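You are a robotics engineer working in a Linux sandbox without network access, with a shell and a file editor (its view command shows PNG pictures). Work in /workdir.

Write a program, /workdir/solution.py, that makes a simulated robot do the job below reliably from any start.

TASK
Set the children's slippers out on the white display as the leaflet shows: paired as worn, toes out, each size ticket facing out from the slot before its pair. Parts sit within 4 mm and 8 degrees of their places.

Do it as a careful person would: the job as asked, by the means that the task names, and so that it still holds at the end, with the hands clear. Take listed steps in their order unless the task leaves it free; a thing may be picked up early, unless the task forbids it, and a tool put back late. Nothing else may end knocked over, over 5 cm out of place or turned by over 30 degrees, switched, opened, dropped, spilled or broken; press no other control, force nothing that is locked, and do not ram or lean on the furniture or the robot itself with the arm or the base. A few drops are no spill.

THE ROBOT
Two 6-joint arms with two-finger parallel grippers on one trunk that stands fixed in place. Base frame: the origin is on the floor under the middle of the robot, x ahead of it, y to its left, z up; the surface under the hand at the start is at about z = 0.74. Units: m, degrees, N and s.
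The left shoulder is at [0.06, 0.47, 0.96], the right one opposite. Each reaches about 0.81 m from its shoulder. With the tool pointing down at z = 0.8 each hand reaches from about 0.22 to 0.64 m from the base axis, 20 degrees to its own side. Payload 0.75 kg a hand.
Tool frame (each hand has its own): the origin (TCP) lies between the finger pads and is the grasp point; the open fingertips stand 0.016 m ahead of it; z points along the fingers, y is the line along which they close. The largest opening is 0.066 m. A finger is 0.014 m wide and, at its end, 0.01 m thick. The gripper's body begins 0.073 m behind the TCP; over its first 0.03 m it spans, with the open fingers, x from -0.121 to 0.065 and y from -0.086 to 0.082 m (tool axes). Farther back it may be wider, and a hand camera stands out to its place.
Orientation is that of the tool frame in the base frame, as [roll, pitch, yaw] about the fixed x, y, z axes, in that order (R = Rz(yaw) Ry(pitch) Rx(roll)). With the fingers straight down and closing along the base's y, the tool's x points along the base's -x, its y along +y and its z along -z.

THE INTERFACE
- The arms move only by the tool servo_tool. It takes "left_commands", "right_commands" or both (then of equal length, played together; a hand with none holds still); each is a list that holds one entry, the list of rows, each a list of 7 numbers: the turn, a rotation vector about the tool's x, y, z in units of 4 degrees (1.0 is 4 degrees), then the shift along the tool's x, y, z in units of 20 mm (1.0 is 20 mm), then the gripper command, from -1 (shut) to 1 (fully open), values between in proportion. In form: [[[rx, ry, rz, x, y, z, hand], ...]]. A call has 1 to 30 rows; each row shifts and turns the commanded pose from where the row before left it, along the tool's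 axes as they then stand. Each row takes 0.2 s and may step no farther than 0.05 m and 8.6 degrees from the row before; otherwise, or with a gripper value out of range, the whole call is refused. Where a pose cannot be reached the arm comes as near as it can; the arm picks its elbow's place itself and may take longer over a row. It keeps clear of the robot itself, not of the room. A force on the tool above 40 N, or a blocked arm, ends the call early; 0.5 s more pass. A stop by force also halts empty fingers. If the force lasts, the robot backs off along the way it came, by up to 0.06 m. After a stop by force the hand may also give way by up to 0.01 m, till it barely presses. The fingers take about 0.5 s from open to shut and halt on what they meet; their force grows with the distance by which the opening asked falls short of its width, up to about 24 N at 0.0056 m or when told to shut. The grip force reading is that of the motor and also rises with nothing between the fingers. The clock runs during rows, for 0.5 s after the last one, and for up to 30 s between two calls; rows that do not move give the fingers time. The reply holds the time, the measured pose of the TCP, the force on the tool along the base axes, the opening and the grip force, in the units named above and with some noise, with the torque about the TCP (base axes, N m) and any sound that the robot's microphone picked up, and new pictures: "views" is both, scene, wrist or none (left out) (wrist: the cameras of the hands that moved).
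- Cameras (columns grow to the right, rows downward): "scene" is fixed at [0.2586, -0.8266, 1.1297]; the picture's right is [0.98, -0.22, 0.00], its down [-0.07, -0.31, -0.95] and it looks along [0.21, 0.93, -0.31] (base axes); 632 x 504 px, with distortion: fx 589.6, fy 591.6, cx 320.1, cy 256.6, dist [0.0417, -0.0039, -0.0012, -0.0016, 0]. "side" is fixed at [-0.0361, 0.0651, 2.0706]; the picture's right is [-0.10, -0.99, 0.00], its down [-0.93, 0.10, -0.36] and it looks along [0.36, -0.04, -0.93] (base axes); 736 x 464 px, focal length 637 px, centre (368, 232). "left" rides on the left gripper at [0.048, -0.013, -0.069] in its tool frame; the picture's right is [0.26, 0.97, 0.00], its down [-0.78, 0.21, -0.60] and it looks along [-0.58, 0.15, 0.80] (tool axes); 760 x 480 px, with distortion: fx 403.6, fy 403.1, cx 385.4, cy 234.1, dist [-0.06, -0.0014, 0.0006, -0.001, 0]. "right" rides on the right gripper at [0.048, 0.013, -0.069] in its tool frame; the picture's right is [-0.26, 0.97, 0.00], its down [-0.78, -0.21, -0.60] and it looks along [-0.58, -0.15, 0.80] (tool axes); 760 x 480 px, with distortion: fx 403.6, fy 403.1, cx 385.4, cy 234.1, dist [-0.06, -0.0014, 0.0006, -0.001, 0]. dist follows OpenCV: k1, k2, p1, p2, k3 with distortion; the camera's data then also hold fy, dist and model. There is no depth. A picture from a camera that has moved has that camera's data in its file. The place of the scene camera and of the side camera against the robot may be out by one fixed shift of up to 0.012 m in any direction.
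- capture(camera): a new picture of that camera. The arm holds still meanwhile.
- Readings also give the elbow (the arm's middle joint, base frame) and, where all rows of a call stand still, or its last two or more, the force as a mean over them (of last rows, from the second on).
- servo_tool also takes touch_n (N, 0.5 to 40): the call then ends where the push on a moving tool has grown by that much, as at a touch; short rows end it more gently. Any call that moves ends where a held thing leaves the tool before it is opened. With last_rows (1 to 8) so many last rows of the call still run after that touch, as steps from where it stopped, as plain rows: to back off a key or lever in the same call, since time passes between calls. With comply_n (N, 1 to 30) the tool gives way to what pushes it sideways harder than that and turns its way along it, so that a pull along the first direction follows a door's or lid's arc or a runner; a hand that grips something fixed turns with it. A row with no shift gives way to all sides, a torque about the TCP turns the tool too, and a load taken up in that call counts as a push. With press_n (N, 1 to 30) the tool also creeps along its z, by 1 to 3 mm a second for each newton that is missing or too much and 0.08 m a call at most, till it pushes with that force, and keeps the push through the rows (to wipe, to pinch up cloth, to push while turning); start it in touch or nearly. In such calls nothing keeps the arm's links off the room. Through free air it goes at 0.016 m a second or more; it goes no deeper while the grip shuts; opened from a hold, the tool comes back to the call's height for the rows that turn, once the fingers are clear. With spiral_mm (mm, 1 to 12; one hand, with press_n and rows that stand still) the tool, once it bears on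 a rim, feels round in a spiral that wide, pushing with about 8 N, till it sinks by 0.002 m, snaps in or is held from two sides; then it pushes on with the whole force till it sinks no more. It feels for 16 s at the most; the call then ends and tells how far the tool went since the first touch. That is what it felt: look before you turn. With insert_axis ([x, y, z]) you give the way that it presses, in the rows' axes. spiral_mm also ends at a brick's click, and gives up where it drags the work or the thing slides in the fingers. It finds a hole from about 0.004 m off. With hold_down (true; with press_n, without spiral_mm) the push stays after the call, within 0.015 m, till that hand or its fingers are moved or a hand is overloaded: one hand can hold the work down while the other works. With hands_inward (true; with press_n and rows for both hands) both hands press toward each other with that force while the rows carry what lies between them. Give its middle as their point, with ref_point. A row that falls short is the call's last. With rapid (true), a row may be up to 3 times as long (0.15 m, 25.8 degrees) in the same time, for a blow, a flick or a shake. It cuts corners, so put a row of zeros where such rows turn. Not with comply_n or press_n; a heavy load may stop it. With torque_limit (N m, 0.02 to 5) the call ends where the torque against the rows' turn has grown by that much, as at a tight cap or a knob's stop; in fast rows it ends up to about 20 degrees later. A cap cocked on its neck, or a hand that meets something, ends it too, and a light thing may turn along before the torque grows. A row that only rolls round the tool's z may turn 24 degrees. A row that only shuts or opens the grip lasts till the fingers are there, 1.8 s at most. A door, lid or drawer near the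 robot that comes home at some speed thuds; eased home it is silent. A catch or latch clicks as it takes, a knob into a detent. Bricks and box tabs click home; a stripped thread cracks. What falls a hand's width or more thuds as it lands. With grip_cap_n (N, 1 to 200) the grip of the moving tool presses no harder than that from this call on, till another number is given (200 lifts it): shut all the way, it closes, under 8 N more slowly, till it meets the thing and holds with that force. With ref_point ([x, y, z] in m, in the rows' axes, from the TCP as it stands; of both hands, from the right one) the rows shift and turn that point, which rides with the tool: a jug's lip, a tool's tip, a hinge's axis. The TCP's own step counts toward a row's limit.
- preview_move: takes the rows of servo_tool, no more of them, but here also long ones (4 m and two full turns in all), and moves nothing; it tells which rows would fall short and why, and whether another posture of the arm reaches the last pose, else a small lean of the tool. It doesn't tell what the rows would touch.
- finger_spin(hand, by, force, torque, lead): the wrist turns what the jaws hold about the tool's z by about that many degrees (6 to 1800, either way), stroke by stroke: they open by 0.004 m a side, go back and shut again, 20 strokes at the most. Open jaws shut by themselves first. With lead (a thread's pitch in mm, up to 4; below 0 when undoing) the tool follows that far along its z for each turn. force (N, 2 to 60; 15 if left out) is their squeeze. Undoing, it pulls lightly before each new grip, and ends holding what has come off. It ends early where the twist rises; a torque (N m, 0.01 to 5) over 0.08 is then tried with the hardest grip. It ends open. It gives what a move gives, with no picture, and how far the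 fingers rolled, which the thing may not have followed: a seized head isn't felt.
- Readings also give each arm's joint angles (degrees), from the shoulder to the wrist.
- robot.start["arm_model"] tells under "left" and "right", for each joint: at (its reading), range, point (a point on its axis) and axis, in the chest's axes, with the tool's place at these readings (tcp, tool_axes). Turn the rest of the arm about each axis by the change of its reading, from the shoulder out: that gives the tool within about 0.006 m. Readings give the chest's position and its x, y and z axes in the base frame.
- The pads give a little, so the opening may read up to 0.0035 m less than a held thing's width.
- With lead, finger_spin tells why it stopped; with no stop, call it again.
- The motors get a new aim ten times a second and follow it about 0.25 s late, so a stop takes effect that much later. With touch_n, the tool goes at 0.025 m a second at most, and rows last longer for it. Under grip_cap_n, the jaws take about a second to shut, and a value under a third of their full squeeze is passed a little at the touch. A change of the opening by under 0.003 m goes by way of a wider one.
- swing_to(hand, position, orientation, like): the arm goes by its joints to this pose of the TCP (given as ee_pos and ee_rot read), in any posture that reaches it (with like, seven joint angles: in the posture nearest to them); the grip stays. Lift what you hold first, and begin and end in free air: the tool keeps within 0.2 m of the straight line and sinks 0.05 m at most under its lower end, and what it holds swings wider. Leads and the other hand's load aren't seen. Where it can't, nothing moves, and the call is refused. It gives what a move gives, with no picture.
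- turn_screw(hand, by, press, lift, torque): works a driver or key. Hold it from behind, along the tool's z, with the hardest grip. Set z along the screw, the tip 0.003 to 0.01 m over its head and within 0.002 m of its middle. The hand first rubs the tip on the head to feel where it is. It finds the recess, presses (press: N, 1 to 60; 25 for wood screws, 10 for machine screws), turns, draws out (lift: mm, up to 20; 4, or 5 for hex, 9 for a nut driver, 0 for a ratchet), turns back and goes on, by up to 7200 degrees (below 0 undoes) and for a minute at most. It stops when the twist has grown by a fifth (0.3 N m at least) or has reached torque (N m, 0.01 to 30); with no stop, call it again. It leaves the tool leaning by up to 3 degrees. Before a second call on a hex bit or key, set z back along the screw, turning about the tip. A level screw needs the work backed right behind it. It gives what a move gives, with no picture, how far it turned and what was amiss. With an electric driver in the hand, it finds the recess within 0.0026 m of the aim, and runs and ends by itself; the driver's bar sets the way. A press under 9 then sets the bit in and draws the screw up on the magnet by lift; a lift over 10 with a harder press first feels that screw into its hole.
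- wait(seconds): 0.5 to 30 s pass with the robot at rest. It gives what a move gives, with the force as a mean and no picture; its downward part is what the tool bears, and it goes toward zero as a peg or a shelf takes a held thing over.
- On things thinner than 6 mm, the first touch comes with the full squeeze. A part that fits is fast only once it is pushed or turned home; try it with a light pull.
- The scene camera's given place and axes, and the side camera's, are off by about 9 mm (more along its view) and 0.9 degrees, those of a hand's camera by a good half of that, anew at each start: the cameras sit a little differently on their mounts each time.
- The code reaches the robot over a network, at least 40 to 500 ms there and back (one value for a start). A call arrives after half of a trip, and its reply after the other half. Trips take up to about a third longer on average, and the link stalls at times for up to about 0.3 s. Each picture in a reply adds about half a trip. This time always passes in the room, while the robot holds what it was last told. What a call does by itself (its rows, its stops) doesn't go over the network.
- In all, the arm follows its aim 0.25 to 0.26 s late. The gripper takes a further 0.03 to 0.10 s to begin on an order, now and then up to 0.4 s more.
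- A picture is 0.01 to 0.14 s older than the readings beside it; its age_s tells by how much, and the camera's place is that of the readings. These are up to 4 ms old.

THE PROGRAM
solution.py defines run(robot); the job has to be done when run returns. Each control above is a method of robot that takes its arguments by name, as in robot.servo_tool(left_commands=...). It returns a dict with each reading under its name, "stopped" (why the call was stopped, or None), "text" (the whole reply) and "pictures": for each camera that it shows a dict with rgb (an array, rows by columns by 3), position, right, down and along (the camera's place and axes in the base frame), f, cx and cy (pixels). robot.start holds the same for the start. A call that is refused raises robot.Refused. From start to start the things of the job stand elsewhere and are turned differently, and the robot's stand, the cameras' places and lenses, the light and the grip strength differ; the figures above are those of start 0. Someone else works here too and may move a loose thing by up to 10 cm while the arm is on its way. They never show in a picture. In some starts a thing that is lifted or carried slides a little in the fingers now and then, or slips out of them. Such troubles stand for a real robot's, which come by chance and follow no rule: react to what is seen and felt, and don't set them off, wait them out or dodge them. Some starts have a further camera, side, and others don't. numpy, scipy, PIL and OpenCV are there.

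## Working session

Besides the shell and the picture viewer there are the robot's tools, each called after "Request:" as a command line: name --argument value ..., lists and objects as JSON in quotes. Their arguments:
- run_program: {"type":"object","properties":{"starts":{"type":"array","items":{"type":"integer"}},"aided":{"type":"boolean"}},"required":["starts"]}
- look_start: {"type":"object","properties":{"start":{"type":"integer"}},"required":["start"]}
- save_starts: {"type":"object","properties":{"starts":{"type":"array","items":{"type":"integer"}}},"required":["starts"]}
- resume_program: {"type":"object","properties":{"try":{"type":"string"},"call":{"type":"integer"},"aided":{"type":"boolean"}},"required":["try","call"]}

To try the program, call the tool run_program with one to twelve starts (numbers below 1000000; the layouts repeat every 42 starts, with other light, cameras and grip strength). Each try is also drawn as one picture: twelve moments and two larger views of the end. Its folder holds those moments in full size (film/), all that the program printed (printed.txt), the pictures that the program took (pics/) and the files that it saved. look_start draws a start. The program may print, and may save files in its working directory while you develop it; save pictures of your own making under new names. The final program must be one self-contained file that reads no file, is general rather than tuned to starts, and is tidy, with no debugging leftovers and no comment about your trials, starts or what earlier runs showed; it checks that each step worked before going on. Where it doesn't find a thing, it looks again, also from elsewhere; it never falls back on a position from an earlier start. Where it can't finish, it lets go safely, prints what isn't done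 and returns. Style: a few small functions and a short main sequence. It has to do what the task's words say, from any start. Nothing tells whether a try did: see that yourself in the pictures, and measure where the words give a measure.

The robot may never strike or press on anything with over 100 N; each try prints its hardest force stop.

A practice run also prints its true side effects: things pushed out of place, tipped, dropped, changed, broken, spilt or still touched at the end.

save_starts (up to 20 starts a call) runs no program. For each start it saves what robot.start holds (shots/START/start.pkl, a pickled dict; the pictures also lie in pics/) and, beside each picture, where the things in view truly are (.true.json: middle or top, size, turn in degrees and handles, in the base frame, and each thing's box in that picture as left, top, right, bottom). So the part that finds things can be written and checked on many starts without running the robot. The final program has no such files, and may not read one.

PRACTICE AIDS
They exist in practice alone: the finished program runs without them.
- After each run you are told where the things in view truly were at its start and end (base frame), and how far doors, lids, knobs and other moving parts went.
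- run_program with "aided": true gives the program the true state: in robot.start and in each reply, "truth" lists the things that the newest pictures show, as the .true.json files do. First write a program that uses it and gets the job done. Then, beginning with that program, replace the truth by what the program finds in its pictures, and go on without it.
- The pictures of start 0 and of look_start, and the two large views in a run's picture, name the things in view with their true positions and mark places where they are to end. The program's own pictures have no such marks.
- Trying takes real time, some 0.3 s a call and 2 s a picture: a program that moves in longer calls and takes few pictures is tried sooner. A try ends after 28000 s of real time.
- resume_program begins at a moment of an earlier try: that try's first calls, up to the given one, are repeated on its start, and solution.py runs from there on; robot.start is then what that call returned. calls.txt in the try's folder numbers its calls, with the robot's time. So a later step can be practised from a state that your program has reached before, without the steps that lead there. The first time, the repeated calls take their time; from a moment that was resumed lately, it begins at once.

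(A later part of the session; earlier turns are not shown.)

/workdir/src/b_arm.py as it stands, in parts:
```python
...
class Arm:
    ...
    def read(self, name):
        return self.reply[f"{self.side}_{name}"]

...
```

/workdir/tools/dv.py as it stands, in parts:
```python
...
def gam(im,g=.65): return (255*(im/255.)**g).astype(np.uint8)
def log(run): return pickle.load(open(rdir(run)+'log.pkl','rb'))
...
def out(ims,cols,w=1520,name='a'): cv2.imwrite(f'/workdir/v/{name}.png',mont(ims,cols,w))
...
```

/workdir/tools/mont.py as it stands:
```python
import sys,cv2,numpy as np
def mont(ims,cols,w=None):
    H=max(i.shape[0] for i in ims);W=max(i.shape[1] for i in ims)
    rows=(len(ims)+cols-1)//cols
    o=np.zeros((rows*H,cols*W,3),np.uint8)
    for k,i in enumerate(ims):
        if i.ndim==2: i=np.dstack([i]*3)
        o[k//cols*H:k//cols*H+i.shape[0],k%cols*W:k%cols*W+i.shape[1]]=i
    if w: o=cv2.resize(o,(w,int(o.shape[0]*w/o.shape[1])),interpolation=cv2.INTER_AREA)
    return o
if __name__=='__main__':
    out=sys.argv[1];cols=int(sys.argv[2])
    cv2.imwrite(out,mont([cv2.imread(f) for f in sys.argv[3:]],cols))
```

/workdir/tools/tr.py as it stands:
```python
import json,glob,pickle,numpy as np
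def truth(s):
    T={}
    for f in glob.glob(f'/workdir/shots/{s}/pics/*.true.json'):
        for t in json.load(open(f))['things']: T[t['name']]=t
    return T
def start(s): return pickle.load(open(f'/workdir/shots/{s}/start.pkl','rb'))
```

```bash
cd /workdir && cat src/e_ways.py src/f_survey.py src/g_scene.py
```

```text
# ---------------------------------------------------------------- getting about

HEADROOM = 0.026
Shot = namedtuple("Shot", "arm picture joints opening")


def raised(arm, tool, height):
    """The pose lifted, and drawn in toward the shoulder if the arm needs that."""
    inward = unit((arm.shoulder - tool[:3, 3]) * [1, 1, 0])
    options = [moved(tool, height * (UP + share * inward)) for share in (0, 0.08, 0.16, 0.3, 0.6)]
    return next((option for option in options if arm.reaches(option)), None)


def backed(tool, distance=0.07):
    return tool @ pose([0, 0, -distance])


def find_way(arm, relief, start, end, points):
    """The lowest free way, up, across and down, for the gripper and its load, or None."""
    for first, last in sorted(itertools.product((0, 0.03, 0.05, 0.07, 0.09, 0.12, 0.18), repeat=2), key=sum):
        up, over = raised(arm, start, first) if first else start, raised(arm, end, last) if last else end
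        if up is None or over is None or min(relief.clearance(tool, points, wide=True) for tool in (up, over)) < HEADROOM:
            continue
        middle = arm.sweep(up, over)
        if all(relief.clearance(tool, points, wide=True) >= HEADROOM for tool in middle):
            return (between(start, up) + [up] if first else []) + middle + ([over] + between(over, end) if last else [])
    return None


def travel(arm, relief, goal, load=()):
    way = find_way(arm, relief, arm.goal, goal, np.vstack([gripper_points(arm.opening), *load]))
    if way is None:
        raise Trouble(f"no free way for the {arm.side} arm")
    arm.lead = np.zeros(6)
    arm.go(way)


def take_shot(arm):
    return Shot(arm, arm.robot.capture(camera=arm.side)["pictures"][arm.side], arm.joints(), arm.read("grip_width"))


def develop(shot):
    """The view of a shot, placed by the arm's calibration, with the fingers taken out."""
    arm, given = shot.arm, camera_frame(shot.picture)
    view = View(shot.picture, arm.camera(shot.joints, given, arm.errors))
    view.shade -= arm.white
    view.tool = arm.correction(shot.joints, arm.errors) @ given @ inv(arm.lens_mount)
    for finger in finger_points(shot.opening):
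        view.hide(apply(view.tool, finger))
    return view


def look(arm):
    return develop(take_shot(arm))


def aim_camera(arm, target, distance, slant, bearing, roll):
    """The tool pose that shows the target a little above the fingers.

    The camera stands off by slant toward bearing; roll is where its picture's foot points.
    """
    along = -turn(2, bearing) @ turn(1, slant) @ UP
    right = unit(np.cross(turn(2, roll)[:, 0], along))
    axes = np.c_[right, np.cross(along, right), along] @ turn(0, -8 * DEG)
    return pose(target - distance * along, axes) @ inv(arm.lens_mount)


def viewpoints(arm, relief, frame, distance):
    """Tool poses that look down on a thing along its length, the steep and near ones first."""
    target, now = frame[:3, 3] + 0.025 * UP, arm.inverse(arm.tool)
    toward, found, points = arm.shoulder - target, [], gripper_points(FULL_OPENING)
    for slant, roll in grid(np.arange(0, 60, 10) * DEG, np.arange(0, 360, 20) * DEG):
        tool = aim_camera(arm, target, distance, slant, np.arctan2(toward[1], toward[0]), heading(frame) + roll)
        if arm.reaches(tool) and relief.clearance(tool, points, wide=True) > HEADROOM:
            found.append((4 * slant + abs(np.sin(roll)) + 0.5 * np.abs(arm.inverse(tool) - now).max(), len(found), tool))
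    return [tool for _, _, tool in sorted(found)]


def look_at(arm, relief, frame, distance=0.21):
    choices = viewpoints(arm, relief, frame, distance)
    if not choices:
        raise Trouble(f"the {arm.side} arm has no view of that place")
    arm.opening = FULL_OPENING
    travel(arm, relief, choices[0])
    arm.go([], rest=2)
    return look(arm)


# ---------------------------------------------------------------- survey and calibration

# For the right arm, mirrored for the left: target x, y and distance in cm, slant, bearing, roll.
SURVEY = [(42, -42, 28, 0, 0, 0), (60, -36, 30, 30, 180, 0), (53, -35, 26, 26, 270, 330), (42, -35, 26, 30, 300, 210),
          (46, -30, 26, 30, 210, 150), (42, -30, 28, 0, 0, 90), (42, -20, 26, 30, 0, 150), (50, -10, 26, 30, 120, 180),
          (42, 0, 26, 30, 180, 120), (60, -15, 30, 30, 180, 330), (42, -18, 28, 0, 0, 330), (42, -6, 28, 0, 0, 270),
          (60, 3, 30, 30, 200, 270)]
ERROR_SPREAD = np.r_[np.full(6, 1.5 * DEG), np.full(3, 0.006), np.full(3, 0.5 * DEG)]


def park(arm, relief):
    travel(arm, relief, pose([0.28, 0.54 * SIDES[arm.side], 1.03], POINTING_DOWN))


def survey(arm):
    """Shots of the table from many postures."""
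    relief, mirror, shots = Relief([CLUTTER]), -SIDES[arm.side], []
    for x, y, distance, slant, bearing, roll in SURVEY:
        target = np.array([x, mirror * y, 77]) / 100
        travel(arm, relief, aim_camera(arm, target, distance / 100, slant * DEG, mirror * bearing * DEG, mirror * roll * DEG))
        arm.go([], rest=2)
        shots.append(take_shot(arm))
    park(arm, relief)
    return shots


def features(view):
    """Directions, in the camera's axes, of the distinct spots of a picture, and what they look like."""
    grey = (255 * (view.rgb.mean(2) / 255) ** 0.7).astype(np.uint8)
    spots, marks = cv2.SIFT_create(1200, contrastThreshold=0.015).detectAndCompute(grey, None)
    slopes = view.slopes(np.array([spot.pt for spot in spots]) - 0.25)
    return unit(np.c_[slopes, np.ones(len(spots))]), np.sqrt(marks / marks.sum(1, keepdims=True))


def common_spots(views, found, most=80):
    """Pairs of directions toward spots that look alike in two views and lie at about the same place."""
    (rays, marks), (other_rays, other_marks) = found
    likeness = marks @ other_marks.T
    best, (runner_up, winner) = likeness.argmax(1), np.partition(likeness, -2, axis=1)[:, -2:].T
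    pairs = np.stack([rays, other_rays[best]], 1)
    places = [view.on_level(pairs[:, k] @ view.frame[:3, :3].T, 0.78) for k, view in enumerate(views)]
    good = ((1 - winner < 0.64 * (1 - runner_up)) & (likeness.argmax(0)[best] == np.arange(len(best)))
            & (norm(rays - other_rays[best], axis=1) > 0.02) & (norm(places[0] - places[1], axis=1) < 0.09))
    return pairs[np.flatnonzero(good)[np.argsort(-winner[good])[:most * (good.sum() >= 8)]]]


def calibrate(arms, shots):
    """Sets the errors of both arms so that the rays to each common spot meet."""
    views, given = [develop(shot) for shot in shots], [camera_frame(shot.picture) for shot in shots]
    found, index, rays = [features(view) for view in views], [], []
    for i, j in itertools.combinations(range(len(shots)), 2):
        rays.append(common_spots((views[i], views[j]), (found[i], found[j])))
        index += [(i, j)] * len(rays[-1])
    index, rays = np.array(index), np.vstack(rays)

    def misses(errors):
        errors = dict(zip(arms, errors.reshape(2, -1) * ERROR_SPREAD))
        frames = np.array([shot.arm.camera(shot.joints, frame, errors[shot.arm]) for shot, frame in zip(shots, given)])
        one, other = np.einsum("nkij,nkj->kni", frames[index, :3, :3], rays)
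        base = frames[index[:, 1], :3, 3] - frames[index[:, 0], :3, 3]
        planes = np.cross(base, one), np.cross(base, other)
        return np.sum(planes[0] * other, 1) / norm(np.hstack(planes), axis=1)

    errors = np.zeros(24)
    for scale in np.geomspace(0.05, 0.002, 14):
        miss = misses(errors)
        slopes = np.array([misses(errors + 1e-4 * step) - miss for step in np.eye(24)]) / 1e-4
        weighted = slopes / (scale ** 2 + miss ** 2) / 10
        errors -= np.linalg.solve(weighted @ slopes.T + np.eye(24), weighted @ miss + errors)
    for arm, found in zip(arms, errors.reshape(2, -1)):
        arm.errors = found * ERROR_SPREAD
    return np.median(np.abs(misses(errors)))


# ---------------------------------------------------------------- finding things

SEEN = 0.6  # the least support for a thing that counts as found


class Scene:
    """Where things are. Slippers go by (kind, foot), tickets by (kind, "ticket")."""

    def __init__(self):
        self.display = self.tray = self.holder = None
        self.things = {}

    def relief(self, without=None):
        clouds = [apply(frame, SKINS.get(key, TICKET_TOP)) for key, frame in self.things.items() if key != without]
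        fixtures = (self.display, DISPLAY_TOP), (self.tray, TRAY_TOP), (self.tray, NEIGHBOURS), (self.holder, HOLDER_TOP)
        return Relief(clouds + [apply(frame, points) for frame, points in fixtures if frame is not None])

    def standing(self, place, yaw):
        """The pose of a thing that stands there: on the deck, in the tray or on the table."""
        x, y, _ = apply(inv(self.display), place)
        if 0 < x < 0.185 and abs(y) < 0.317:
            base, level = self.display, DECK_Z
        else:
            inside = np.all(np.abs(apply(inv(self.tray), place)[:2]) < TRAY_INSIDE)
            base, level = self.tray, TRAY_FLOOR * inside
        return base @ pose([*apply(inv(base), place)[:2], level], turn(2, yaw - heading(base)))

    def goal(self, key):
        kind, part = key
        if part == "ticket":
            return self.display @ pose([SLOT_X, BAYS[kind] * MM, SLOT_FLOOR])
        return self.display @ pose([0.0925, (BAYS[kind] + 37.5 * FEET[part]) * MM, DECK_Z],
                                   turn(2, np.pi + FEET[part] * KINDS[kind].skew * DEG))


def nearest(views, place, count):
    """The views that show a place best: steep and from close by."""
    showing = [view for view in views if view.sample(place[None, None])[1].all()]
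    return sorted(showing, key=lambda view: norm((view.eye - place) * [2, 2, 1]))[:count]


def best_fit(shape, starts, views, reaches, relief=None, spread=STANDING):
    return max((fit(shape, start, views, reaches, relief, spread) for start in starts), key=lambda found: found.support)


def colour_at(views, points):
    samples = [shade[seen] for shade, seen in (view.sample(points[None]) for view in views)]
    return np.median(np.vstack(samples), axis=0) if sum(map(len, samples)) > 8 else None


def kind_of(colour, colours):
    """The kind whose colour is nearest, if any is near; the hue counts for more than the light."""
    errors = {kind: colour - other for kind, other in colours.items()}
    gaps = {kind: abs(error.mean()) + 2.5 * norm(error - error.mean()) for kind, error in errors.items()}
    return min(gaps, key=gaps.get) if min(gaps.values()) < 0.5 else None


def is_slipper(key, found, views):
    colour = colour_at(views, apply(found.frame, SLIPPERS[key].points[22:34, 3:11].reshape(-1, 3)))
    return found.support > SEEN and colour is not None and kind_of(colour, SLIPPER_COLOURS) == key[0]


def find_fixture(views, picture, pattern, edges, yaws, relief=None):
    seed = search(picture, pattern, yaws * DEG)
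    starts = [seed @ pose(shift * MM) for shift in grid((-10, 0, 10), (-5, 5), [0])]
    found = best_fit(edges, starts, views, (8, 5, 3), relief, STANDING * [1, 1, 3, 1, 1, 1])
    return fit(edges, found.frame, views, (3, 2, 1.5), relief, STANDING * [1, 1, 3, 2, 2, 1])


def discs(scene, views, foot):
    """Places where the coloured mark of this foot shows."""
    places = []
    for view in views:
        red, green, blue = np.moveaxis(view.shade, 2, 0)
        mask = green - np.maximum(red, blue) > 0.13 if foot == "right" else 2 * np.minimum(red - green, 1) - np.abs(green - blue) > 0.85
        mask = cv2.morphologyEx(mask.astype(np.uint8) & view.free, cv2.MORPH_CLOSE, np.ones((7, 7)))
        _, _, boxes, middles = cv2.connectedComponentsWithStats(mask)
        for (_, _, width, height, area), ray in zip(boxes[1:], view.rays(middles)[1:]):
            place = view.on_level(ray[None], 0.77)[0]
            place = view.on_level(ray[None], scene.standing(place, 0)[2, 3] + DISC[2])[0]
            pixel = norm(place - view.eye) / view.lens[0, 0] / MM
            if area * pixel ** 2 > 45 and max(width, height) * pixel < 34 and ray[2] < -0.7 and place[0] < scene.display[0, 3] + 0.19:
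                places.append((area * pixel ** 2, place))
    kept = []
    for _, place in sorted(places, key=lambda entry: -entry[0]):
        if all(norm(place - other) > 0.025 for other in kept):
            kept.append(place)
    return kept


def slipper_at(scene, views, key, disc, relief):
    """The best fit of a slipper that has its mark at this place."""
    shape, views = SLIPPERS[key], nearest(views, disc, 5)
    starts = [scene.standing(disc - turn(2, yaw) @ DISC, yaw) for yaw in np.arange(0, 360, 15) * DEG]
    rough = sorted((fit(shape, start, views[:2], (12, 6), relief) for start in starts), key=lambda found: -found.support)
    return best_fit(shape, [found.frame for found in rough[:3]], views, (8, 5, 3, 2), relief)


def track(scene, key, views, reaches=(7, 4, 2.5, 1.5)):
    """Corrects the place of a thing from new views, and tells whether it was there."""
    shape, relief = SLIPPERS.get(key, TICKET), scene.relief(key)
    found = fit(shape, scene.things[key], views, reaches, relief)
    there = is_slipper(key, found, views) if key in SLIPPERS else found.support > SEEN
    if there:
        scene.things[key] = found.frame
    return there


def find_slippers(scene, views):
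    """Follows the slippers that are known, and seeks the others by their marks."""
    for key in SLIPPERS:
        if key in scene.things and not track(scene, key, nearest(views, scene.things[key][:3, 3] + 0.04 * UP, 5)):
            del scene.things[key]
    relief = scene.relief()
    for foot in FEET:
        missing = [(kind, foot) for kind in KINDS if (kind, foot) not in scene.things]
        taken = [apply(frame, DISC) for key, frame in scene.things.items() if key in SLIPPERS]
        marks = [disc for disc in discs(scene, views, foot) if all(norm(disc - other) > 0.03 for other in taken)]
        fits = [(slipper_at(scene, views, key, disc, relief), key) for key in missing for disc in marks]
        for found, key in sorted(fits, key=lambda entry: -entry[0].support):
            free = all(norm(offset(found.frame, other)[:3]) > 0.04 for other in scene.things.values())
            if key not in scene.things and free and is_slipper(key, found, nearest(views, found.frame[:3, 3], 5)):
                scene.things[key] = found.frame


def find_tickets(scene, views):
    """Seeks the tickets in the holder's and the display's slots."""
    for kind in KINDS:
        scene.things.pop((kind, "ticket"), None)
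    relief = scene.relief()
    for start in [scene.holder @ slot for slot in HOLDER_SLOTS] + [scene.goal((kind, "ticket")) for kind in KINDS]:
        near = nearest([view for view in views if apply(inv(start), view.eye)[0] < -0.04], start[:3, 3] + 0.035 * UP, 4)
        found, colour = fit(TICKET, start, near, (4, 2.5, 1.5), relief), colour_at(near, apply(start, TICKET_GROUND))
        if found.support > SEEN and colour is not None and kind_of(colour, TICKET_COLOURS):
            scene.things[kind_of(colour, TICKET_COLOURS), "ticket"] = found.frame
            relief = scene.relief()


def find_display(scene, arms, shots):
    views = [develop(shot) for shot in shots]
    found = find_fixture(views, mosaic(views, 0.77), DISPLAY_PATTERN, DISPLAY_EDGES, np.arange(-9, 10, 1.5))
    if found.support < 0.7:
        raise Trouble("the display was not found")
    scene.display = found.frame
    deck = apply(scene.display, grid(np.arange(20, 170, 10), np.arange(-300, 300, 10), [DECK_Z / MM]) * MM)
    for arm in arms:
        arm.white += colour_at([view for view, shot in zip(views, shots) if shot.arm is arm], deck)


def find_things(scene, views):
    """Finds all that is loose."""
    picture = mosaic(views, 0.755)
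    tray = find_fixture(views, picture, TRAY_PATTERN, TRAY_EDGES, np.arange(-30, 31, 1.5))
    if tray.support < SEEN:
        raise Trouble("the tray was not found")
    scene.tray = tray.frame
    scene.holder = find_fixture(views, picture, HOLDER_PATTERN, HOLDER_EDGES, np.arange(-90, 90, 6)).frame
    find_slippers(scene, views)
    find_tickets(scene, views)
```

```bash
cd /workdir && cat src/h_plan.py src/i_slippers.py dev1.py /tmp/head.py; cat tools/dv.py tools/fk.py tools/reg.py /tmp/k.py
```

```text
# ---------------------------------------------------------------- planning

Hold = namedtuple("Hold", "frame opening cost")  # frame: of the tool, in that of the thing
Leg = namedtuple("Leg", "arm hold place")
# Where the fingertips take a slipper (x, z), and its width there; mm.
WAISTS = {"pink": (0, 15, 55), "purple": (0, 21, 58), "black": (-3, 25, 59), "grey": (-10, 29, 59)}
TIP = pose([-0.002, 0, -FINGERTIP])


def slipper_holds(kind):
    """Grips across the waist: from the toe's side or the heel's, pitched that way and leaning aside."""
    x, z, width = np.array(WAISTS[kind]) * MM
    holds = []
    for end, pitch, lean in grid((1, -1), (0, 12, 24, 34, 42), np.arange(-36, 37, 6)):
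        if end == 1 or (pitch <= 24 and abs(lean) <= 18):
            slanted = turn(2, np.pi * (end == 1)) @ turn(1, -pitch * DEG) @ POINTING_DOWN
            frame = pose([x + 0.004 * (pitch > 30), 0, 0.018], turn(0, lean * DEG)) @ pose([0, 0, z - 0.018], slanted) @ TIP
            holds.append(Hold(frame, min(width + 0.009, FULL_OPENING), (pitch / 35) ** 2 + (lean / 16) ** 2 + 0.2 * (end < 0)))
    return holds


def usable(arm, relief, place, hold, points):
    tool = place @ hold.frame
    return (arm.reaches(tool) and arm.reaches(backed(tool))
            and all(relief.clearance(backed(tool, gap), points) > 0.001 for gap in (0, 0.015, 0.035)))


def plan(arms, relief, start, goal, holds, stops):
    """The cheapest legs that bring a thing to its goal, by way of some stops where it is gripped anew."""
    grips = [(arm, hold) for arm in arms for hold in holds]
    points, places = gripper_points(holds[0].opening + 0.002), [start, goal]

    def costs(place):
        return [hold.cost + 3 if usable(arm, relief, place, hold, points) else np.inf for arm, hold in grips]

    table = np.array([costs(place) for place in places])
    if table.max(0).min() > 6 and np.isfinite(table.min(1)).all():
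        places += stops
        table = np.vstack([table] + [costs(place) for place in stops])
    legs = np.maximum(table[:, None], table[None])
    totals, before = dijkstra(np.where(np.isfinite(legs.min(2)), legs.min(2), 0), indices=0, return_predecessors=True)
    route, node = [], 1
    while np.isfinite(totals[1]) and node:
        route.insert(0, Leg(*grips[legs[before[node], node].argmin()], places[node]))
        node = before[node]
    return totals[1], route


def slipper_stops(scene, relief, key):
    """Free places in the tray, with room for the fingers."""
    body = SLIPPERS[key].points[::2].reshape(-1, 3)
    outline = body * [1, 1, 0] + 0.005 * unit(body * [1, 1, 0]) + body * [0, 0.2, 0]
    spots = [scene.tray @ pose([0, y, TRAY_FLOOR], turn(2, yaw)) for y, yaw in grid(np.arange(-0.345, 0.35, 0.015), (0, np.pi))]
    return [spot for spot in spots if relief.clearance(spot, outline) > -0.003]


def plan_slipper(scene, arms, key, goal):
    relief = scene.relief(key)
    return plan(arms, relief, scene.things[key], goal, slipper_holds(key[0]), slipper_stops(scene, relief, key))




# ---------------------------------------------------------------- moving slippers

def inspect(scene, arm, key):
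    """Looks at a thing from close by and corrects its place."""
    if not track(scene, key, [look_at(arm, scene.relief(), scene.things[key])]):
        raise Trouble(f"the {name(key)} is not where it was")


def name(key):
    return f"{key[0]} ticket" if key[1] == "ticket" else f"{key[1]} {key[0]} slipper"


def pick_slipper(scene, key, leg):
    """Takes a slipper up, and gives its pose in the tool frame."""
    arm, hold = leg.arm, leg.hold
    inspect(scene, arm, key)
    arm.opening, tool = hold.opening, scene.things[key] @ hold.frame
    travel(arm, scene.relief(), backed(tool))
    arm.robot.tag = 'hover'; look(arm)
    arm.approach(tool, -tool[:3, 2], (45, 22))
    arm.trim(tool[:3, 1:2].T, 0.001)
    print('  at', fmt(offset(tool, arm.tool)))
    width = arm.grip(0, grip_cap_n=20)
    print('  gripped', width, fmt(offset(tool, arm.tool)))
    if abs(width - WAISTS[key[0]][2] * MM) > 0.008:
        raise Trouble(f"the {name(key)} is not in the fingers")
    slip = apply(inv(tool), arm.tool[:3, 3]) * [1, 0, 1]
    return inv(hold.frame @ pose(slip))


def put_slipper(scene, key, leg, held):
    arm, relief = leg.arm, scene.relief(key)
    tool = moved(leg.place @ inv(held), 0.001 * UP)
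    over = raised(arm, tool, 0.045)
    travel(arm, relief, over, [apply(held, SLIPPERS[key].points[::2].reshape(-1, 3))])
    arm.robot.tag = 'held'; look(arm)
    arm.approach(tool, unit(over[:3, 3] - tool[:3, 3]), (28, 12))
    arm.trim(np.eye(3)[:2], 0.001)
    print('  put', fmt(offset(tool, arm.tool)), arm.read('grip_width'))
    arm.grip(arm.read("grip_width") + 0.009)
    scene.things[key] = leg.place
    arm.robot.tag = 'open'; look(arm)
    arm.slide(backed(tool))
    arm.robot.tag = 'post'
    inspect(scene, arm, key)
    print('  result', fmt(offset(leg.place, scene.things[key])))


import pickle, time
LOG=[];TRUTH={};MOVES=[]
class Spy:
    def __init__(s,robot): s.robot=robot;s.start=s.last=robot.start;s.Refused=robot.Refused;s.tag='';s.n=0;s.note(s.start);LOG.append(dict(s.start,tag='start'))
    def note(s,r):
        for t in (r.get('truth') or []): TRUTH[t['name']]=t
    def servo_tool(s,**k): s.n+=1;s.last=s.robot.servo_tool(**k);return s.last
    def wait(s,**k): s.n+=1;s.last=s.robot.wait(**k);return s.last
    def capture(s,**k):
        s.n+=1;r=s.robot.capture(**k);s.note(r);LOG.append(dict(s.last,pictures=r['pictures'],truth=r.get('truth'),tag=s.tag,n=s.n));return r
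def fmt(e): return np.round(np.r_[e[:3]*1e3,np.degrees(e[3:])],1).tolist()
def save(): pickle.dump(LOG,open('log.pkl','wb'));pickle.dump(MOVES,open('moves.pkl','wb'))
_follow=Arm.follow
def follow(self,tools,rest=0,**o):
    a=self.aim;r=_follow(self,tools,rest,**o)
    MOVES.append(dict(side=self.side,n=self.robot.n,aim=self.aim,before=a,way=list(tools),reading=self.reading(),q=self.joints(),tool=self.tool,lead=self.lead.copy(),force=self.read('ft_force'),width=self.read('grip_width'),stopped=self.reply['stopped'],t=self.reply['time_s']))
    return r
Arm.follow=follow
def begin(robot):
    robot=Spy(robot);arms=[Arm(robot,s) for s in SIDES];scene=Scene()
    for arm in arms: park(arm,Relief([CLUTTER]))
    shots=[s for arm in arms for s in survey(arm)]
    t=time.time();print('cal',calibrate(arms,shots)*403)
    find_display(scene,arms,shots);find_things(scene,[develop(s) for s in shots]);print(len(scene.things),'things',time.time()-t)
    pickle.dump(([a.errors for a in arms],[a.white for a in arms],scene.__dict__),open('state.pkl','wb'))
    return robot,arms,scene
def room(scene,arms,arm):
    for other in arms:
        if other is not arm and (abs(other.tool[1,3])<.5 or other.tool[0,3]>.3): park(other,scene.relief())
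def legs_do(scene,arms,key,legs):
    for leg in legs:
        robot=leg.arm.robot;z=leg.hold.frame[:3,2];print(key,leg.arm.side,'%d/%d'%(round(np.degrees(np.arcsin(-z[0]))),round(np.degrees(np.arctan2(z[1],-z[2])))),'call',robot.n,robot.last['time_s'])
        room(scene,arms,leg.arm);robot.tag='pre';put_slipper(scene,key,leg,pick_slipper(scene,key,leg))
import sys,glob,pickle,time,os;sys.path.insert(0,'/workdir/tools')
for f in sorted(glob.glob('/workdir/src/[a-y]_*.py')): exec(compile(open(f).read(),f,'exec'))
exec(open('/workdir/dev0.py').read())
from mont import mont
from tr import truth,start
def gam(im,g=.65): return (255*(im/255.)**g).astype(np.uint8)
def log(run): return pickle.load(open(rdir(run)+'log.pkl','rb'))
class Fake:
    def __init__(s,st): s.start=st
    def capture(s,camera): return s.r
def shots_of(L,st=None):
    R=Fake(L[0] if st is None else start(st));A={h:Arm(R,h) for h in SIDES};out=[]
    for r in L:
        h=next(iter(r['pictures']))
        if h not in A or r['tag']=='start': continue
        a=A[h];a.reply=R.r=r;out.append(take_shot(a));out[-1].picture['r']=r
    return list(A.values()),out
def dev(s):
    v=develop(s);v.r=s.picture['r'];v.tag=v.r['tag'];v.side=s.arm.side;v.shot=s;return v
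def replay(L,st=0,errors=ERR0):
    A,S=shots_of(L,st)
    for a in A: a.errors=errors[a.side]
    return [dev(s) for s in S]
def loadrun(run):
    L=log(run);A,S=shots_of(L);f=rdir(run)+'err.pkl'
    if not os.path.exists(f): calibrate(A,S[:26]);pickle.dump([a.errors for a in A],open(f,'wb'))
    for a,e in zip(A,pickle.load(open(f,'rb'))): a.errors=e
    T={}
    for r in L[:27]:
        for t in r.get('truth') or []: T[t['name']]=t
    return A,[dev(s) for s in S],T
def dots(im,v,P,c=(0,255,255),s=1,o=(0,0)):
    for u in v.project(P): cv2.circle(im,tuple(int(x) for x in np.round((u-o+.5)*s-.5)),0,c,-1)
def bgr(v): return gam(v.rgb[...,::-1]).copy()
def out(ims,cols,w=1520,name='a'): cv2.imwrite(f'/workdir/v/{name}.png',mont(ims,cols,w))
np.set_printoptions(precision=2,suppress=True,linewidth=160)
def rdir(run): return sorted(glob.glob(f'/workdir/runs/{run}*/'),key=len)[0]
U=np.r_[np.full(6,DEG),np.full(3,MM),np.full(3,DEG)]
R17=['017_start7','017_start40','017_start3','017_start36']
def loadstate(run):
    L=log(run);A,S=shots_of(L);e,w,d=pickle.load(open(rdir(run)+'state.pkl','rb'));sc=Scene();sc.__dict__.update(d)
    for a,x,y in zip(A,e,w): a.errors=x;a.white=y
    return A,S,sc
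def outline(im,v,shape,frame,relief=None,c=(0,255,255)):
    p,n=shape.edges(apply(inv(frame),v.eye));p=apply(frame,p)
    if relief is not None: p=p[relief.in_sight(p,v.eye)]
    dots(im,v,p,c)
def moves(run,a=0,b=9999):
    for m in pickle.load(open(rdir(run)+'moves.pkl','rb')):
        if a<=m['n']<=b: print(m['n'],m['side'][0],m['t'],len(m['way']),'goal',(m['way'][-1][:3,3]*1e3).round(1) if m['way'] else '-','err',(offset(m['way'][-1],m['tool'])/U[6:]).round(1) if m['way'] else (m['tool'][:3,3]*1e3).round(1),'lead',(m['lead']/DEG).round(1),'F',m['force'],m['width'],(m['stopped'] or '')[:60])
def timeline(run,tol=.0015):
    last={}
    for r in log(run):
        for t in r.get('truth') or []:
            n=t['name']
            if not('small' in n or 'ticket' in n or 'tray' in n): continue
            if n in last and (norm(np.subtract(t['centre'],last[n]['centre']))>tol or abs(t['yaw']-last[n]['yaw'])>1.5) and r['tag'] not in('held',): print(r.get('n'),r['tag'],n.replace('small ',''),last[n]['centre'],'->',t['centre'],t['yaw'],t.get('tilt'),'(seen',last[n]['n'],')')
            if r['tag'] not in('held',): last[n]=dict(t,n=r.get('n'))
def tkey(T,k): return next((t for t in T if k[0] in t['name'] and (k[1]+'-foot' in t['name'] and 'small' in t['name'] or k[1]=='ticket' and 'size ticket' in t['name'])),None)
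def tframe(t): return pose([*t['centre'][:2],t['foot_top_z'][0]],turn(2,np.radians(t['yaw']-90)))
def align(sc,T):
    K=[k for k in sc.things if tkey(T,k)];P=np.array([tframe(tkey(T,k))[:3,3] for k in K]);Q=np.array([sc.things[k][:3,3] for k in K]);ok=norm(Q-P-np.median(Q-P,0),axis=1)<.011
    R=Rotation.align_vectors(Q[ok]-Q[ok].mean(0),P[ok]-P[ok].mean(0))[0].as_matrix();X=pose(Q[ok].mean(0)-R@P[ok].mean(0),R)
    return X,{k[0][:2]+k[1][0].upper():round(float(e),1) for k,e in zip(K,norm(apply(X,P)-Q,axis=1)*1e3)}
exec(open('/workdir/tools/dv.py').read())
def tp(T,k,f):
    t=next((t for n,t in T.items() if k in n and f+'-foot' in n and 'small' in n),None);return t and pose([*t['centre'][:2],.744],turn(2,np.radians(t['yaw']-90)))
ORDER=[('black','left'),('pink','right'),('grey','right'),('purple','left'),('pink','left'),('black','right'),('purple','right'),('grey','left')]
def fake(s,off=(.134,.075)):
    T=truth(s);S=Scene();P=[tp(T,*k) for k in ORDER];Y=np.linspace(.339,-.339,8);ok=[i for i in range(8) if P[i] is not None]
    t=T.get('long carton tray')
    if t: S.tray=pose([*t['centre'][:2],.74],turn(2,np.radians(t['yaw']+90)))
    else:
        sl=np.median([(P[i][0,3]-P[j][0,3])/(Y[i]-Y[j]) for i in ok for j in ok if i<j])
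        S.tray=pose([np.median([P[i][0,3]-sl*Y[i] for i in ok]),np.median([P[i][1,3]-Y[i] for i in ok]),.74],turn(2,-sl))
    S.display=pose(S.tray[:3,3]+[*off,0])
    names=('purple','grey','pink','black');k=next(k for k in names if k+' size ticket' in T);t=T[k+' size ticket']
    S.holder=pose([*t['centre'][:2],.746],turn(2,np.radians(t['yaw']+90)))@inv(HOLDER_SLOTS[names.index(k)])
    for i,k in enumerate(ORDER): S.things[k]=P[i] if P[i] is not None else S.tray@pose([0,Y[i],.004],turn(2,np.pi*(0,1,0,1,0,1,0,1)[i]))
    for k,h in zip(names,HOLDER_SLOTS): S.things[k,'ticket']=S.holder@h
    return S,[Arm(Fake(start(s)),h) for h in SIDES]
def hd(h):
    z=h.frame[:3,2];return '%d/%d'%(round(np.degrees(np.arcsin(-z[0]))),round(np.degrees(np.arctan2(z[1],-z[2]))))
exec(open('/workdir/tools/dv.py').read())
for run in sys.argv[1:]:
    L=log(run)[:27];A,S=shots_of(L);d=rdir(run)
    for a,e in zip(A,pickle.load(open(d+'err.pkl','rb')) if os.path.exists(d+'err.pkl') else pickle.load(open(d+'state.pkl','rb'))[0]): a.errors=e
    sc=Scene();t=time.time();find_display(sc,A,S);V=[dev(s) for s in S];find_things(sc,V);T={t['name']:t for v in V for t in v.r['truth'] or []}.values()
    print(run,len(sc.things),round(time.time()-t),align(sc,T)[1],flush=True)
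    relief=Scene.relief(sc)
    if 1:
        th=sc.things;sc.things={k:f for k,f in th.items() if k in SLIPPERS};relief=sc.relief();o=[]
        for start in [sc.holder @ slot for slot in HOLDER_SLOTS] + [sc.goal((kind, "ticket")) for kind in KINDS]:
            near = nearest([view for view in V if apply(inv(start), view.eye)[0] < -0.04], start[:3, 3] + 0.035 * UP, 4)
            found, colour = fit(TICKET, start, near, (4, 2.5, 1.5), relief), colour_at(near, apply(start, TICKET_GROUND))
            o.append('%.2f/%d %s'%(found.support,len(near),colour is not None and kind_of(colour,TICKET_COLOURS)))
            if found.support>.7: sc.things[len(o),'ticket']=found.frame;relief=sc.relief()
        print('    ',o,flush=True)
exec(open('/workdir/tools/fk.py').read())
for s in eval(sys.argv[1]):
    S,A=fake(s)
    t=time.time();o=[]
    for pair in (('pink','purple'),('black','grey')):
        todo=sorted([(k,f) for k in pair for f in FEET],key=lambda k:abs(S.goal(k)[1,3]))
        while todo:
            for k in todo:
                P=plan_slipper(S,A,k,S.goal(k))
                if P[1]: break
            todo.remove(k)
            o.append(k[0][:2]+k[1][0].upper()+':'+'>'.join(l.arm.side[0]+hd(l.hold) for l in P[1])+('' if P[1] else 'FAIL'));S.things[k]=S.goal(k)
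    print(s,S.tray[:2,3],' '.join(o),round(time.time()-t),flush=True)
```

View /workdir/start0/pics/000_side.png

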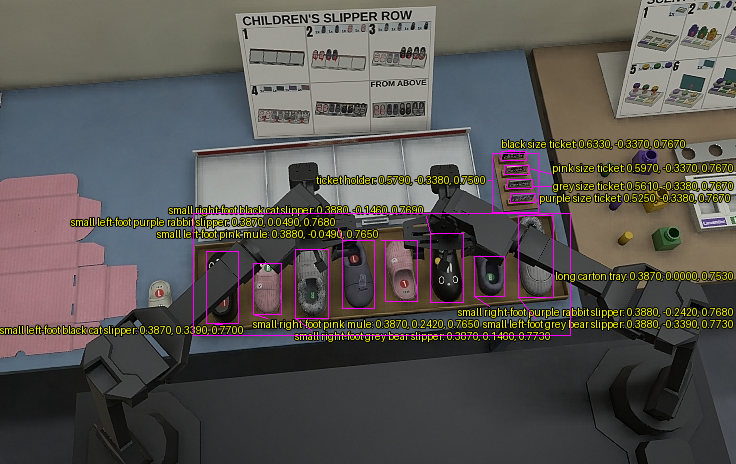

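View /workdir/start0/pics/000_scene.png

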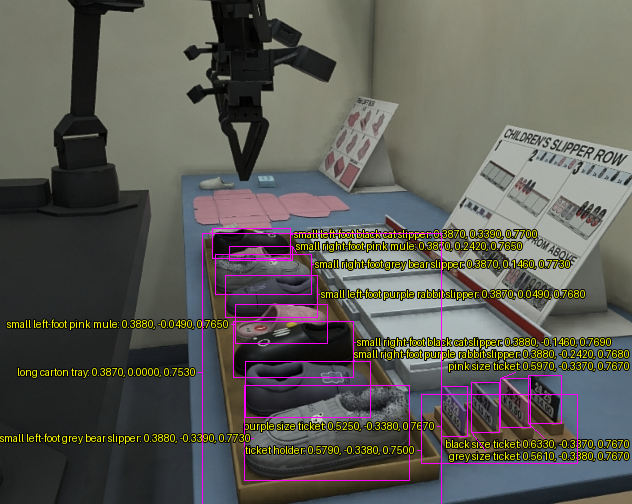

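```bash
cd /workdir && cat dev0.py; ls runs; ls runs/016*; tail -60 runs/016*/solution.py; cat runs/016*/printed.txt | head -60; tail -30 runs/018_start0*/solution.py
```

```text
import pickle
T007=np.array([[0.99993,-0.01169,-0.00075,-0.0025],[0.01169,0.99993,0.00158,-0.00347],[0.00073,-0.00159,1.0,-0.00082],[0,0,0,1.]])
ERR0={'left':np.array([0.01487, -0.003853, 0.010037, -0.012189, 0.032954, -0.021887, 0.000945, -0.006448, -0.008965, 0.001261, 0.001534, -0.001455]),'right':np.array([0.016065, 0.009381, -0.010194, -0.014508, -0.002403, 0.042176, 0.00822, -0.002078, 0.002837, 0.001828, -0.000343, 0.004773])}
DISP0=pose([.5082,.079,.7397],T007[:3,:3])
TRAY0=T007@pose([.387,0,.74])
LOG=[];TRUTH={}
class Spy:
    def __init__(s,robot): s.robot=robot;s.start=s.last=robot.start;s.Refused=robot.Refused;s.note(s.start);s.tag=''
    def note(s,r):
        for t in (r.get('truth') or []): TRUTH[t['name']]=t
    def servo_tool(s,**k): s.last=s.robot.servo_tool(**k);return s.last
    def wait(s,**k): s.last=s.robot.wait(**k);return s.last
    def capture(s,**k):
        r=s.robot.capture(**k);s.note(r);LOG.append(dict(s.last,pictures=r['pictures'],truth=r.get('truth'),tag=s.tag));return r
def fmt(e): return np.round(np.r_[e[:3]*1e3,np.degrees(e[3:])],1).tolist()
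def thing(kind,foot): return next(t for n,t in TRUTH.items() if kind in n and foot+'-foot' in n and 'small' in n)
def slip(kind,foot):
    t=thing(kind,foot);return T007@pose([*t['centre'][:2],t['foot_top_z'][0]],turn(2,np.radians(t['yaw']-90)))
def tell(t): return '%s yaw %s tilt %s z %s'%(t['centre'],t['yaw'],t['tilt'],t['foot_top_z'])
SK={(k,f):slipper_rings(KINDS[k],f,90,60).reshape(-1,3) for k in KINDS for f in FEET}
def world(skip=None): return Relief([apply(DISP0,DISPLAY_TOP),apply(TRAY0,TRAY_TOP)]+[apply(slip(*k),SK[k]) for k in SK if k!=skip])
def begin(robot):
    robot=Spy(robot);A={h:Arm(robot,h) for h in SIDES}
    for h,a in A.items(): a.errors=ERR0[h];a.go(a.sweep(a.tool,pose([.3,.52*SIDES[h],1.05],POINTING_DOWN)))
    robot.capture(camera='side');return robot,A
def save(): pickle.dump(LOG,open('log.pkl','wb'))
def holdat(x,z,pitch,lean): return pose([x*MM,0,.018],turn(0,lean*DEG))@pose([0,0,z*MM-.018],turn(2,np.pi)@turn(1,-pitch*DEG)@POINTING_DOWN)
def tk(kind): return TRUTH[kind+' size ticket']
def ticket(kind):
    t=tk(kind);return T007@pose([*t['centre'][:2],t['centre'][2]],turn(2,np.radians(t['yaw']+90)))@pose([0,0,-.021])
def edgehold(p):
    return pose([0,0,.028],turn(1,-p*DEG)@POINTING_DOWN)@pose([-.005,0,-.016+.002])
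004_start2
005_start0
006_start0
007_start0
008_start0
009_start0
010_start0
010_start7
011_start0
012_start0
013_start0
014_start0
015_start0
016_start0
017_start3
017_start36
017_start40
017_start7
018_start0
018_start15
018_start21
018_start7
019_start11
019_start32
020_start11
020_start21
021_start0
021_start17
calls.txt
film
film.png
log.pkl
pics
printed.txt
solution.py
    """Tool poses that look down on the target, the steep and near ones first."""
    now, toward = arm.inverse(arm.tool), arm.shoulder - target
    found, points = [], gripper_points(FULL_OPENING)
    for slant, roll in grid(np.arange(0, 50, 10) * DEG, np.arange(0, 360, 20) * DEG):
        tool = aim_camera(arm, target, distance, slant, np.arctan2(toward[1], toward[0]), roll)
        if arm.reaches(tool) and relief.clearance(tool, points, wide=True) > 0.03:
            found.append((6 * slant + np.abs(arm.inverse(tool) - now).max(), len(found), tool))
    return [tool for _, _, tool in sorted(found)]


import pickle
T007=np.array([[0.99993,-0.01169,-0.00075,-0.0025],[0.01169,0.99993,0.00158,-0.00347],[0.00073,-0.00159,1.0,-0.00082],[0,0,0,1.]])
ERR0={'left':np.r_[np.radians([.79,-.14,.42,-.63,1.94,-1.03]),np.array([1.12,-6.02,-9.09])*MM,np.radians([-.78,-.01,-.09])],'right':np.r_[np.radians([.85,.18,-.4,-.81,-.16,2.33]),np.array([7.89,-1.82,2.79])*MM,np.radians([-.76,.12,.21])]}
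DISP0=pose([.5082,.079,.7397],T007[:3,:3])
TRAY0=T007@pose([.387,0,.74])
LOG=[];TRUTH={}
class Spy:
    def __init__(s,robot): s.robot=robot;s.start=s.last=robot.start;s.Refused=robot.Refused;s.note(s.start);s.tag=''
    def note(s,r):
        for t in (r.get('truth') or []): TRUTH[t['name']]=t
    def servo_tool(s,**k): s.last=s.robot.servo_tool(**k);return s.last
    def wait(s,**k): s.last=s.robot.wait(**k);return s.last
    def capture(s,**k):
        r=s.robot.capture(**k);s.note(r);LOG.append(dict(s.last,pictures=r['pictures'],truth=r.get('truth'),tag=s.tag));return r
def fmt(e): return np.round(np.r_[e[:3]*1e3,np.degrees(e[3:])],1).tolist()
def thing(kind,foot): return next(t for n,t in TRUTH.items() if kind in n and foot+'-foot' in n and 'small' in n)
def slip(kind,foot):
    t=thing(kind,foot);return T007@pose([*t['centre'][:2],t['foot_top_z'][0]],turn(2,np.radians(t['yaw']-90)))
def tell(t): return '%s yaw %s tilt %s z %s'%(t['centre'],t['yaw'],t['tilt'],t['foot_top_z'])
SK={(k,f):slipper_rings(KINDS[k],f,90,60).reshape(-1,3) for k in KINDS for f in FEET}
def world(skip=None): return Relief([apply(DISP0,DISPLAY_TOP),apply(TRAY0,TRAY_TOP)]+[apply(slip(*k),SK[k]) for k in SK if k!=skip])
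def begin(robot):
    robot=Spy(robot);A={h:Arm(robot,h) for h in SIDES}
    for h,a in A.items(): a.errors=ERR0[h];a.go(a.sweep(a.tool,pose([.3,.52*SIDES[h],1.05],POINTING_DOWN)))
    robot.capture(camera='side');return robot,A
def save(): pickle.dump(LOG,open('log.pkl','wb'))
def holdat(x,z,pitch,lean): return pose([x*MM,0,.018],turn(0,lean*DEG))@pose([0,0,z*MM-.018],turn(2,np.pi)@turn(1,-pitch*DEG)@POINTING_DOWN)
def tk(kind): return TRUTH[kind+' size ticket']
def ticket(kind):
    t=tk(kind);return T007@pose([*t['centre'][:2],t['centre'][2]],turn(2,np.radians(t['yaw']+90)))@pose([0,0,-.021])
def edgehold(p):
    return pose([0,0,.028],turn(1,-p*DEG)@POINTING_DOWN)@pose([-.005,0,-.016+.002])
def run(robot):
    robot,A=begin(robot)
    def take(a,S,G,k):
        T=S@G;a.grip(.062);travel(a,world(),moved(T,.035*UP));a.settle(moved(T,.025*UP),(2,2,4),3);robot.tag='pre';look(a)
        a.go([T]);a.settle(T,(1.2,1.5,1.2),4);w=a.grip(0,grip_cap_n=12);robot.tag='gripped';look(a);G2=inv(S)@a.tool;print('take',w,a.read('grasp_force'),tell(tk(k)))
        a.go([moved(T,.045*UP)]);robot.tag='held';look(a);print('  held',tell(tk(k)));return G2
    def put(a,B,G,k,high):
        E=B@G;travel(a,world(),moved(E,(high+.03)*UP));ok=a.settle(moved(E,(high+.008)*UP),(1,1,2),4);ok=a.settle(moved(E,(high+.003)*UP),(.5,.6,1.5),8);robot.tag='over';look(a)
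        print('  over',ok,fmt(offset(E,a.tool)),fmt(offset(B,ticket(k))),tk(k)['tilt'],a.read('ft_force'))
        for z in np.arange(high,.004 if high>.01 else -.001,-.003):
            a.go([moved(E,z*UP)]);print('   ',z,fmt(offset(E,a.tool)),a.read('ft_force'))
        robot.tag='in';look(a);print('  in',tell(tk(k)));a.grip(.06);a.go([moved(E,.04*UP)]);robot.tag='after';look(a);print('  after',tell(tk(k)),fmt(offset(B,ticket(k))))
    try:
        R,L=A['right'],A['left']
        G=take(R,ticket('purple'),edgehold(35),'purple');put(R,DISP0@pose([-.0064,-.237,.004]),G,'purple',.014)
        G=take(R,ticket('grey'),edgehold(40),'grey');put(R,DISP0@pose([-.0064,-.079,.004]),G,'grey',.014)
        travel(R,world(),pose([.3,-.52,1.05],POINTING_DOWN))
    finally: save()
take 0.0491 11.3 [0.525, -0.339, 0.767] yaw -90.0 tilt 0 z [0.746, 0.788]
  held [0.521, -0.342, 0.799] yaw -90.0 tilt 1 z [0.778, 0.82]
  over False [0.4, 1.2, 17.1, 0.1, 0.1, -0.1] [0.2, 0.7, 15.7, 0.0, 0.0, -0.0] 2 [2.0, 2.5, 0.2]
    0.014 [0.5, 1.7, 16.1, 0.4, -0.1, 0.3] [1.4, 0.8, 2.0]
    0.011 [0.3, 1.1, 13.5, 0.6, -0.4, 0.0] [0.4, 1.2, 2.4]
    0.007999999999999998 [0.5, 1.1, 13.2, 0.5, -0.5, 0.2] [-3.0, -0.7, 6.9]
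    0.0049999999999999975 [0.7, 1.7, 12.3, 0.6, -0.8, 0.2] [-5.5, -2.8, 10.4]
  in [0.507, -0.161, 0.778] yaw -90.0 tilt 1 z [0.756, 0.799]
  after [0.505, -0.162, 0.765] yaw -90.0 tilt 3 z [0.744, 0.786] [-0.8, -0.3, -0.3, 0.0, 0.0, -0.0]
take 0.0491 11.3 [0.557, -0.341, 0.767] yaw -88.0 tilt 2 z [0.746, 0.788]
  held [0.553, -0.342, 0.799] yaw -88.0 tilt 1 z [0.778, 0.82]
  over False [-0.7, 0.3, 13.9, -0.2, 0.3, -0.1] [0.2, -0.3, 13.7, 0.0, 0.0, -0.0] 6 [-0.2, -0.3, 0.9]
    0.014 [-0.9, 0.3, 13.2, -0.4, 0.2, 0.3] [3.1, 6.4, 3.7]
    0.011 [-1.4, 1.0, 12.4, -0.4, -0.0, 0.6] [-1.7, 1.9, 5.3]
    0.007999999999999998 [-1.3, 1.2, 12.3, -0.2, -0.1, 0.4] [-1.8, 0.1, 5.6]
    0.0049999999999999975 [0.1, 1.3, 12.2, 0.1, -0.4, 0.4] [-2.2, -1.9, 9.0]
  in [0.506, -0.003, 0.777] yaw -89.0 tilt 4 z [0.756, 0.798]
  after [0.507, -0.006, 0.768] yaw -90.0 tilt 8 z [0.744, 0.792] [1.3, -2.3, 2.7, 0.0, 0.0, -0.0]
def save(): pickle.dump(LOG,open('log.pkl','wb'));pickle.dump(MOVES,open('moves.pkl','wb'))
_follow=Arm.follow
def follow(self,tools,rest=0,**o):
    a=self.aim;r=_follow(self,tools,rest,**o)
    MOVES.append(dict(side=self.side,n=self.robot.n,aim=self.aim,before=a,way=list(tools),reading=self.reading(),q=self.joints(),tool=self.tool,lead=self.lead.copy(),force=self.read('ft_force'),width=self.read('grip_width'),stopped=self.reply['stopped'],t=self.reply['time_s']))
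    return r
Arm.follow=follow
def run(robot):
    robot=Spy(robot);arms=[Arm(robot,s) for s in SIDES];scene=Scene()
    try:
        for arm in arms: park(arm,Relief([CLUTTER]))
        shots=[s for arm in arms for s in survey(arm)]
        t=time.time();print('cal',calibrate(arms,shots)*403,time.time()-t)
        find_display(scene,arms,shots);find_things(scene,[develop(s) for s in shots]);print(len(scene.things),'things',time.time()-t)
        pickle.dump(([a.errors for a in arms],[a.white for a in arms],scene.__dict__),open('state.pkl','wb'))
        for pair in (('pink','purple'),('black','grey')):
            todo=sorted([(k,f) for k in pair for f in FEET],key=lambda k:abs(scene.goal(k)[1,3]))
            while todo:
                for key in todo:
                    legs=plan_slipper(scene,arms,key,scene.goal(key))[1]
                    if legs: break
                todo.remove(key)
                for leg in legs:
                    z=leg.hold.frame[:3,2];print(key,leg.arm.side,'%d/%d'%(round(np.degrees(np.arcsin(-z[0]))),round(np.degrees(np.arctan2(z[1],-z[2])))),'call',robot.n,robot.last['time_s'])
                    for other in arms:
                        if other is not leg.arm and abs(other.tool[1,3])<.5 or other is not leg.arm and other.tool[0,3]>.3: park(other,scene.relief())
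                    robot.tag='pre';put_slipper(scene,key,leg,pick_slipper(scene,key,leg))
        for arm in arms: park(arm,scene.relief())
    except Trouble as e: print('TROUBLE',e)
    finally: save()
```

```bash
cd /workdir && cat > /tmp/a.py <<'E'
exec(open('/workdir/tools/dv.py').read())
L=log('016');print([ (r['tag'],list(r['pictures'])) for r in L])
ims=[gam(next(iter(r['pictures'].values()))['rgb'][...,::-1]) for r in L if r['tag'] in('pre','held','over','in','after')][:6]
out(ims,2,1520,'t16a')
E
python3 /tmp/a.py
```

```text
[('', ['side']), ('pre', ['right']), ('gripped', ['right']), ('held', ['right']), ('over', ['right']), ('in', ['right']), ('after', ['right']), ('pre', ['right']), ('gripped', ['right']), ('held', ['right']), ('over', ['right']), ('in', ['right']), ('after', ['right'])]
```

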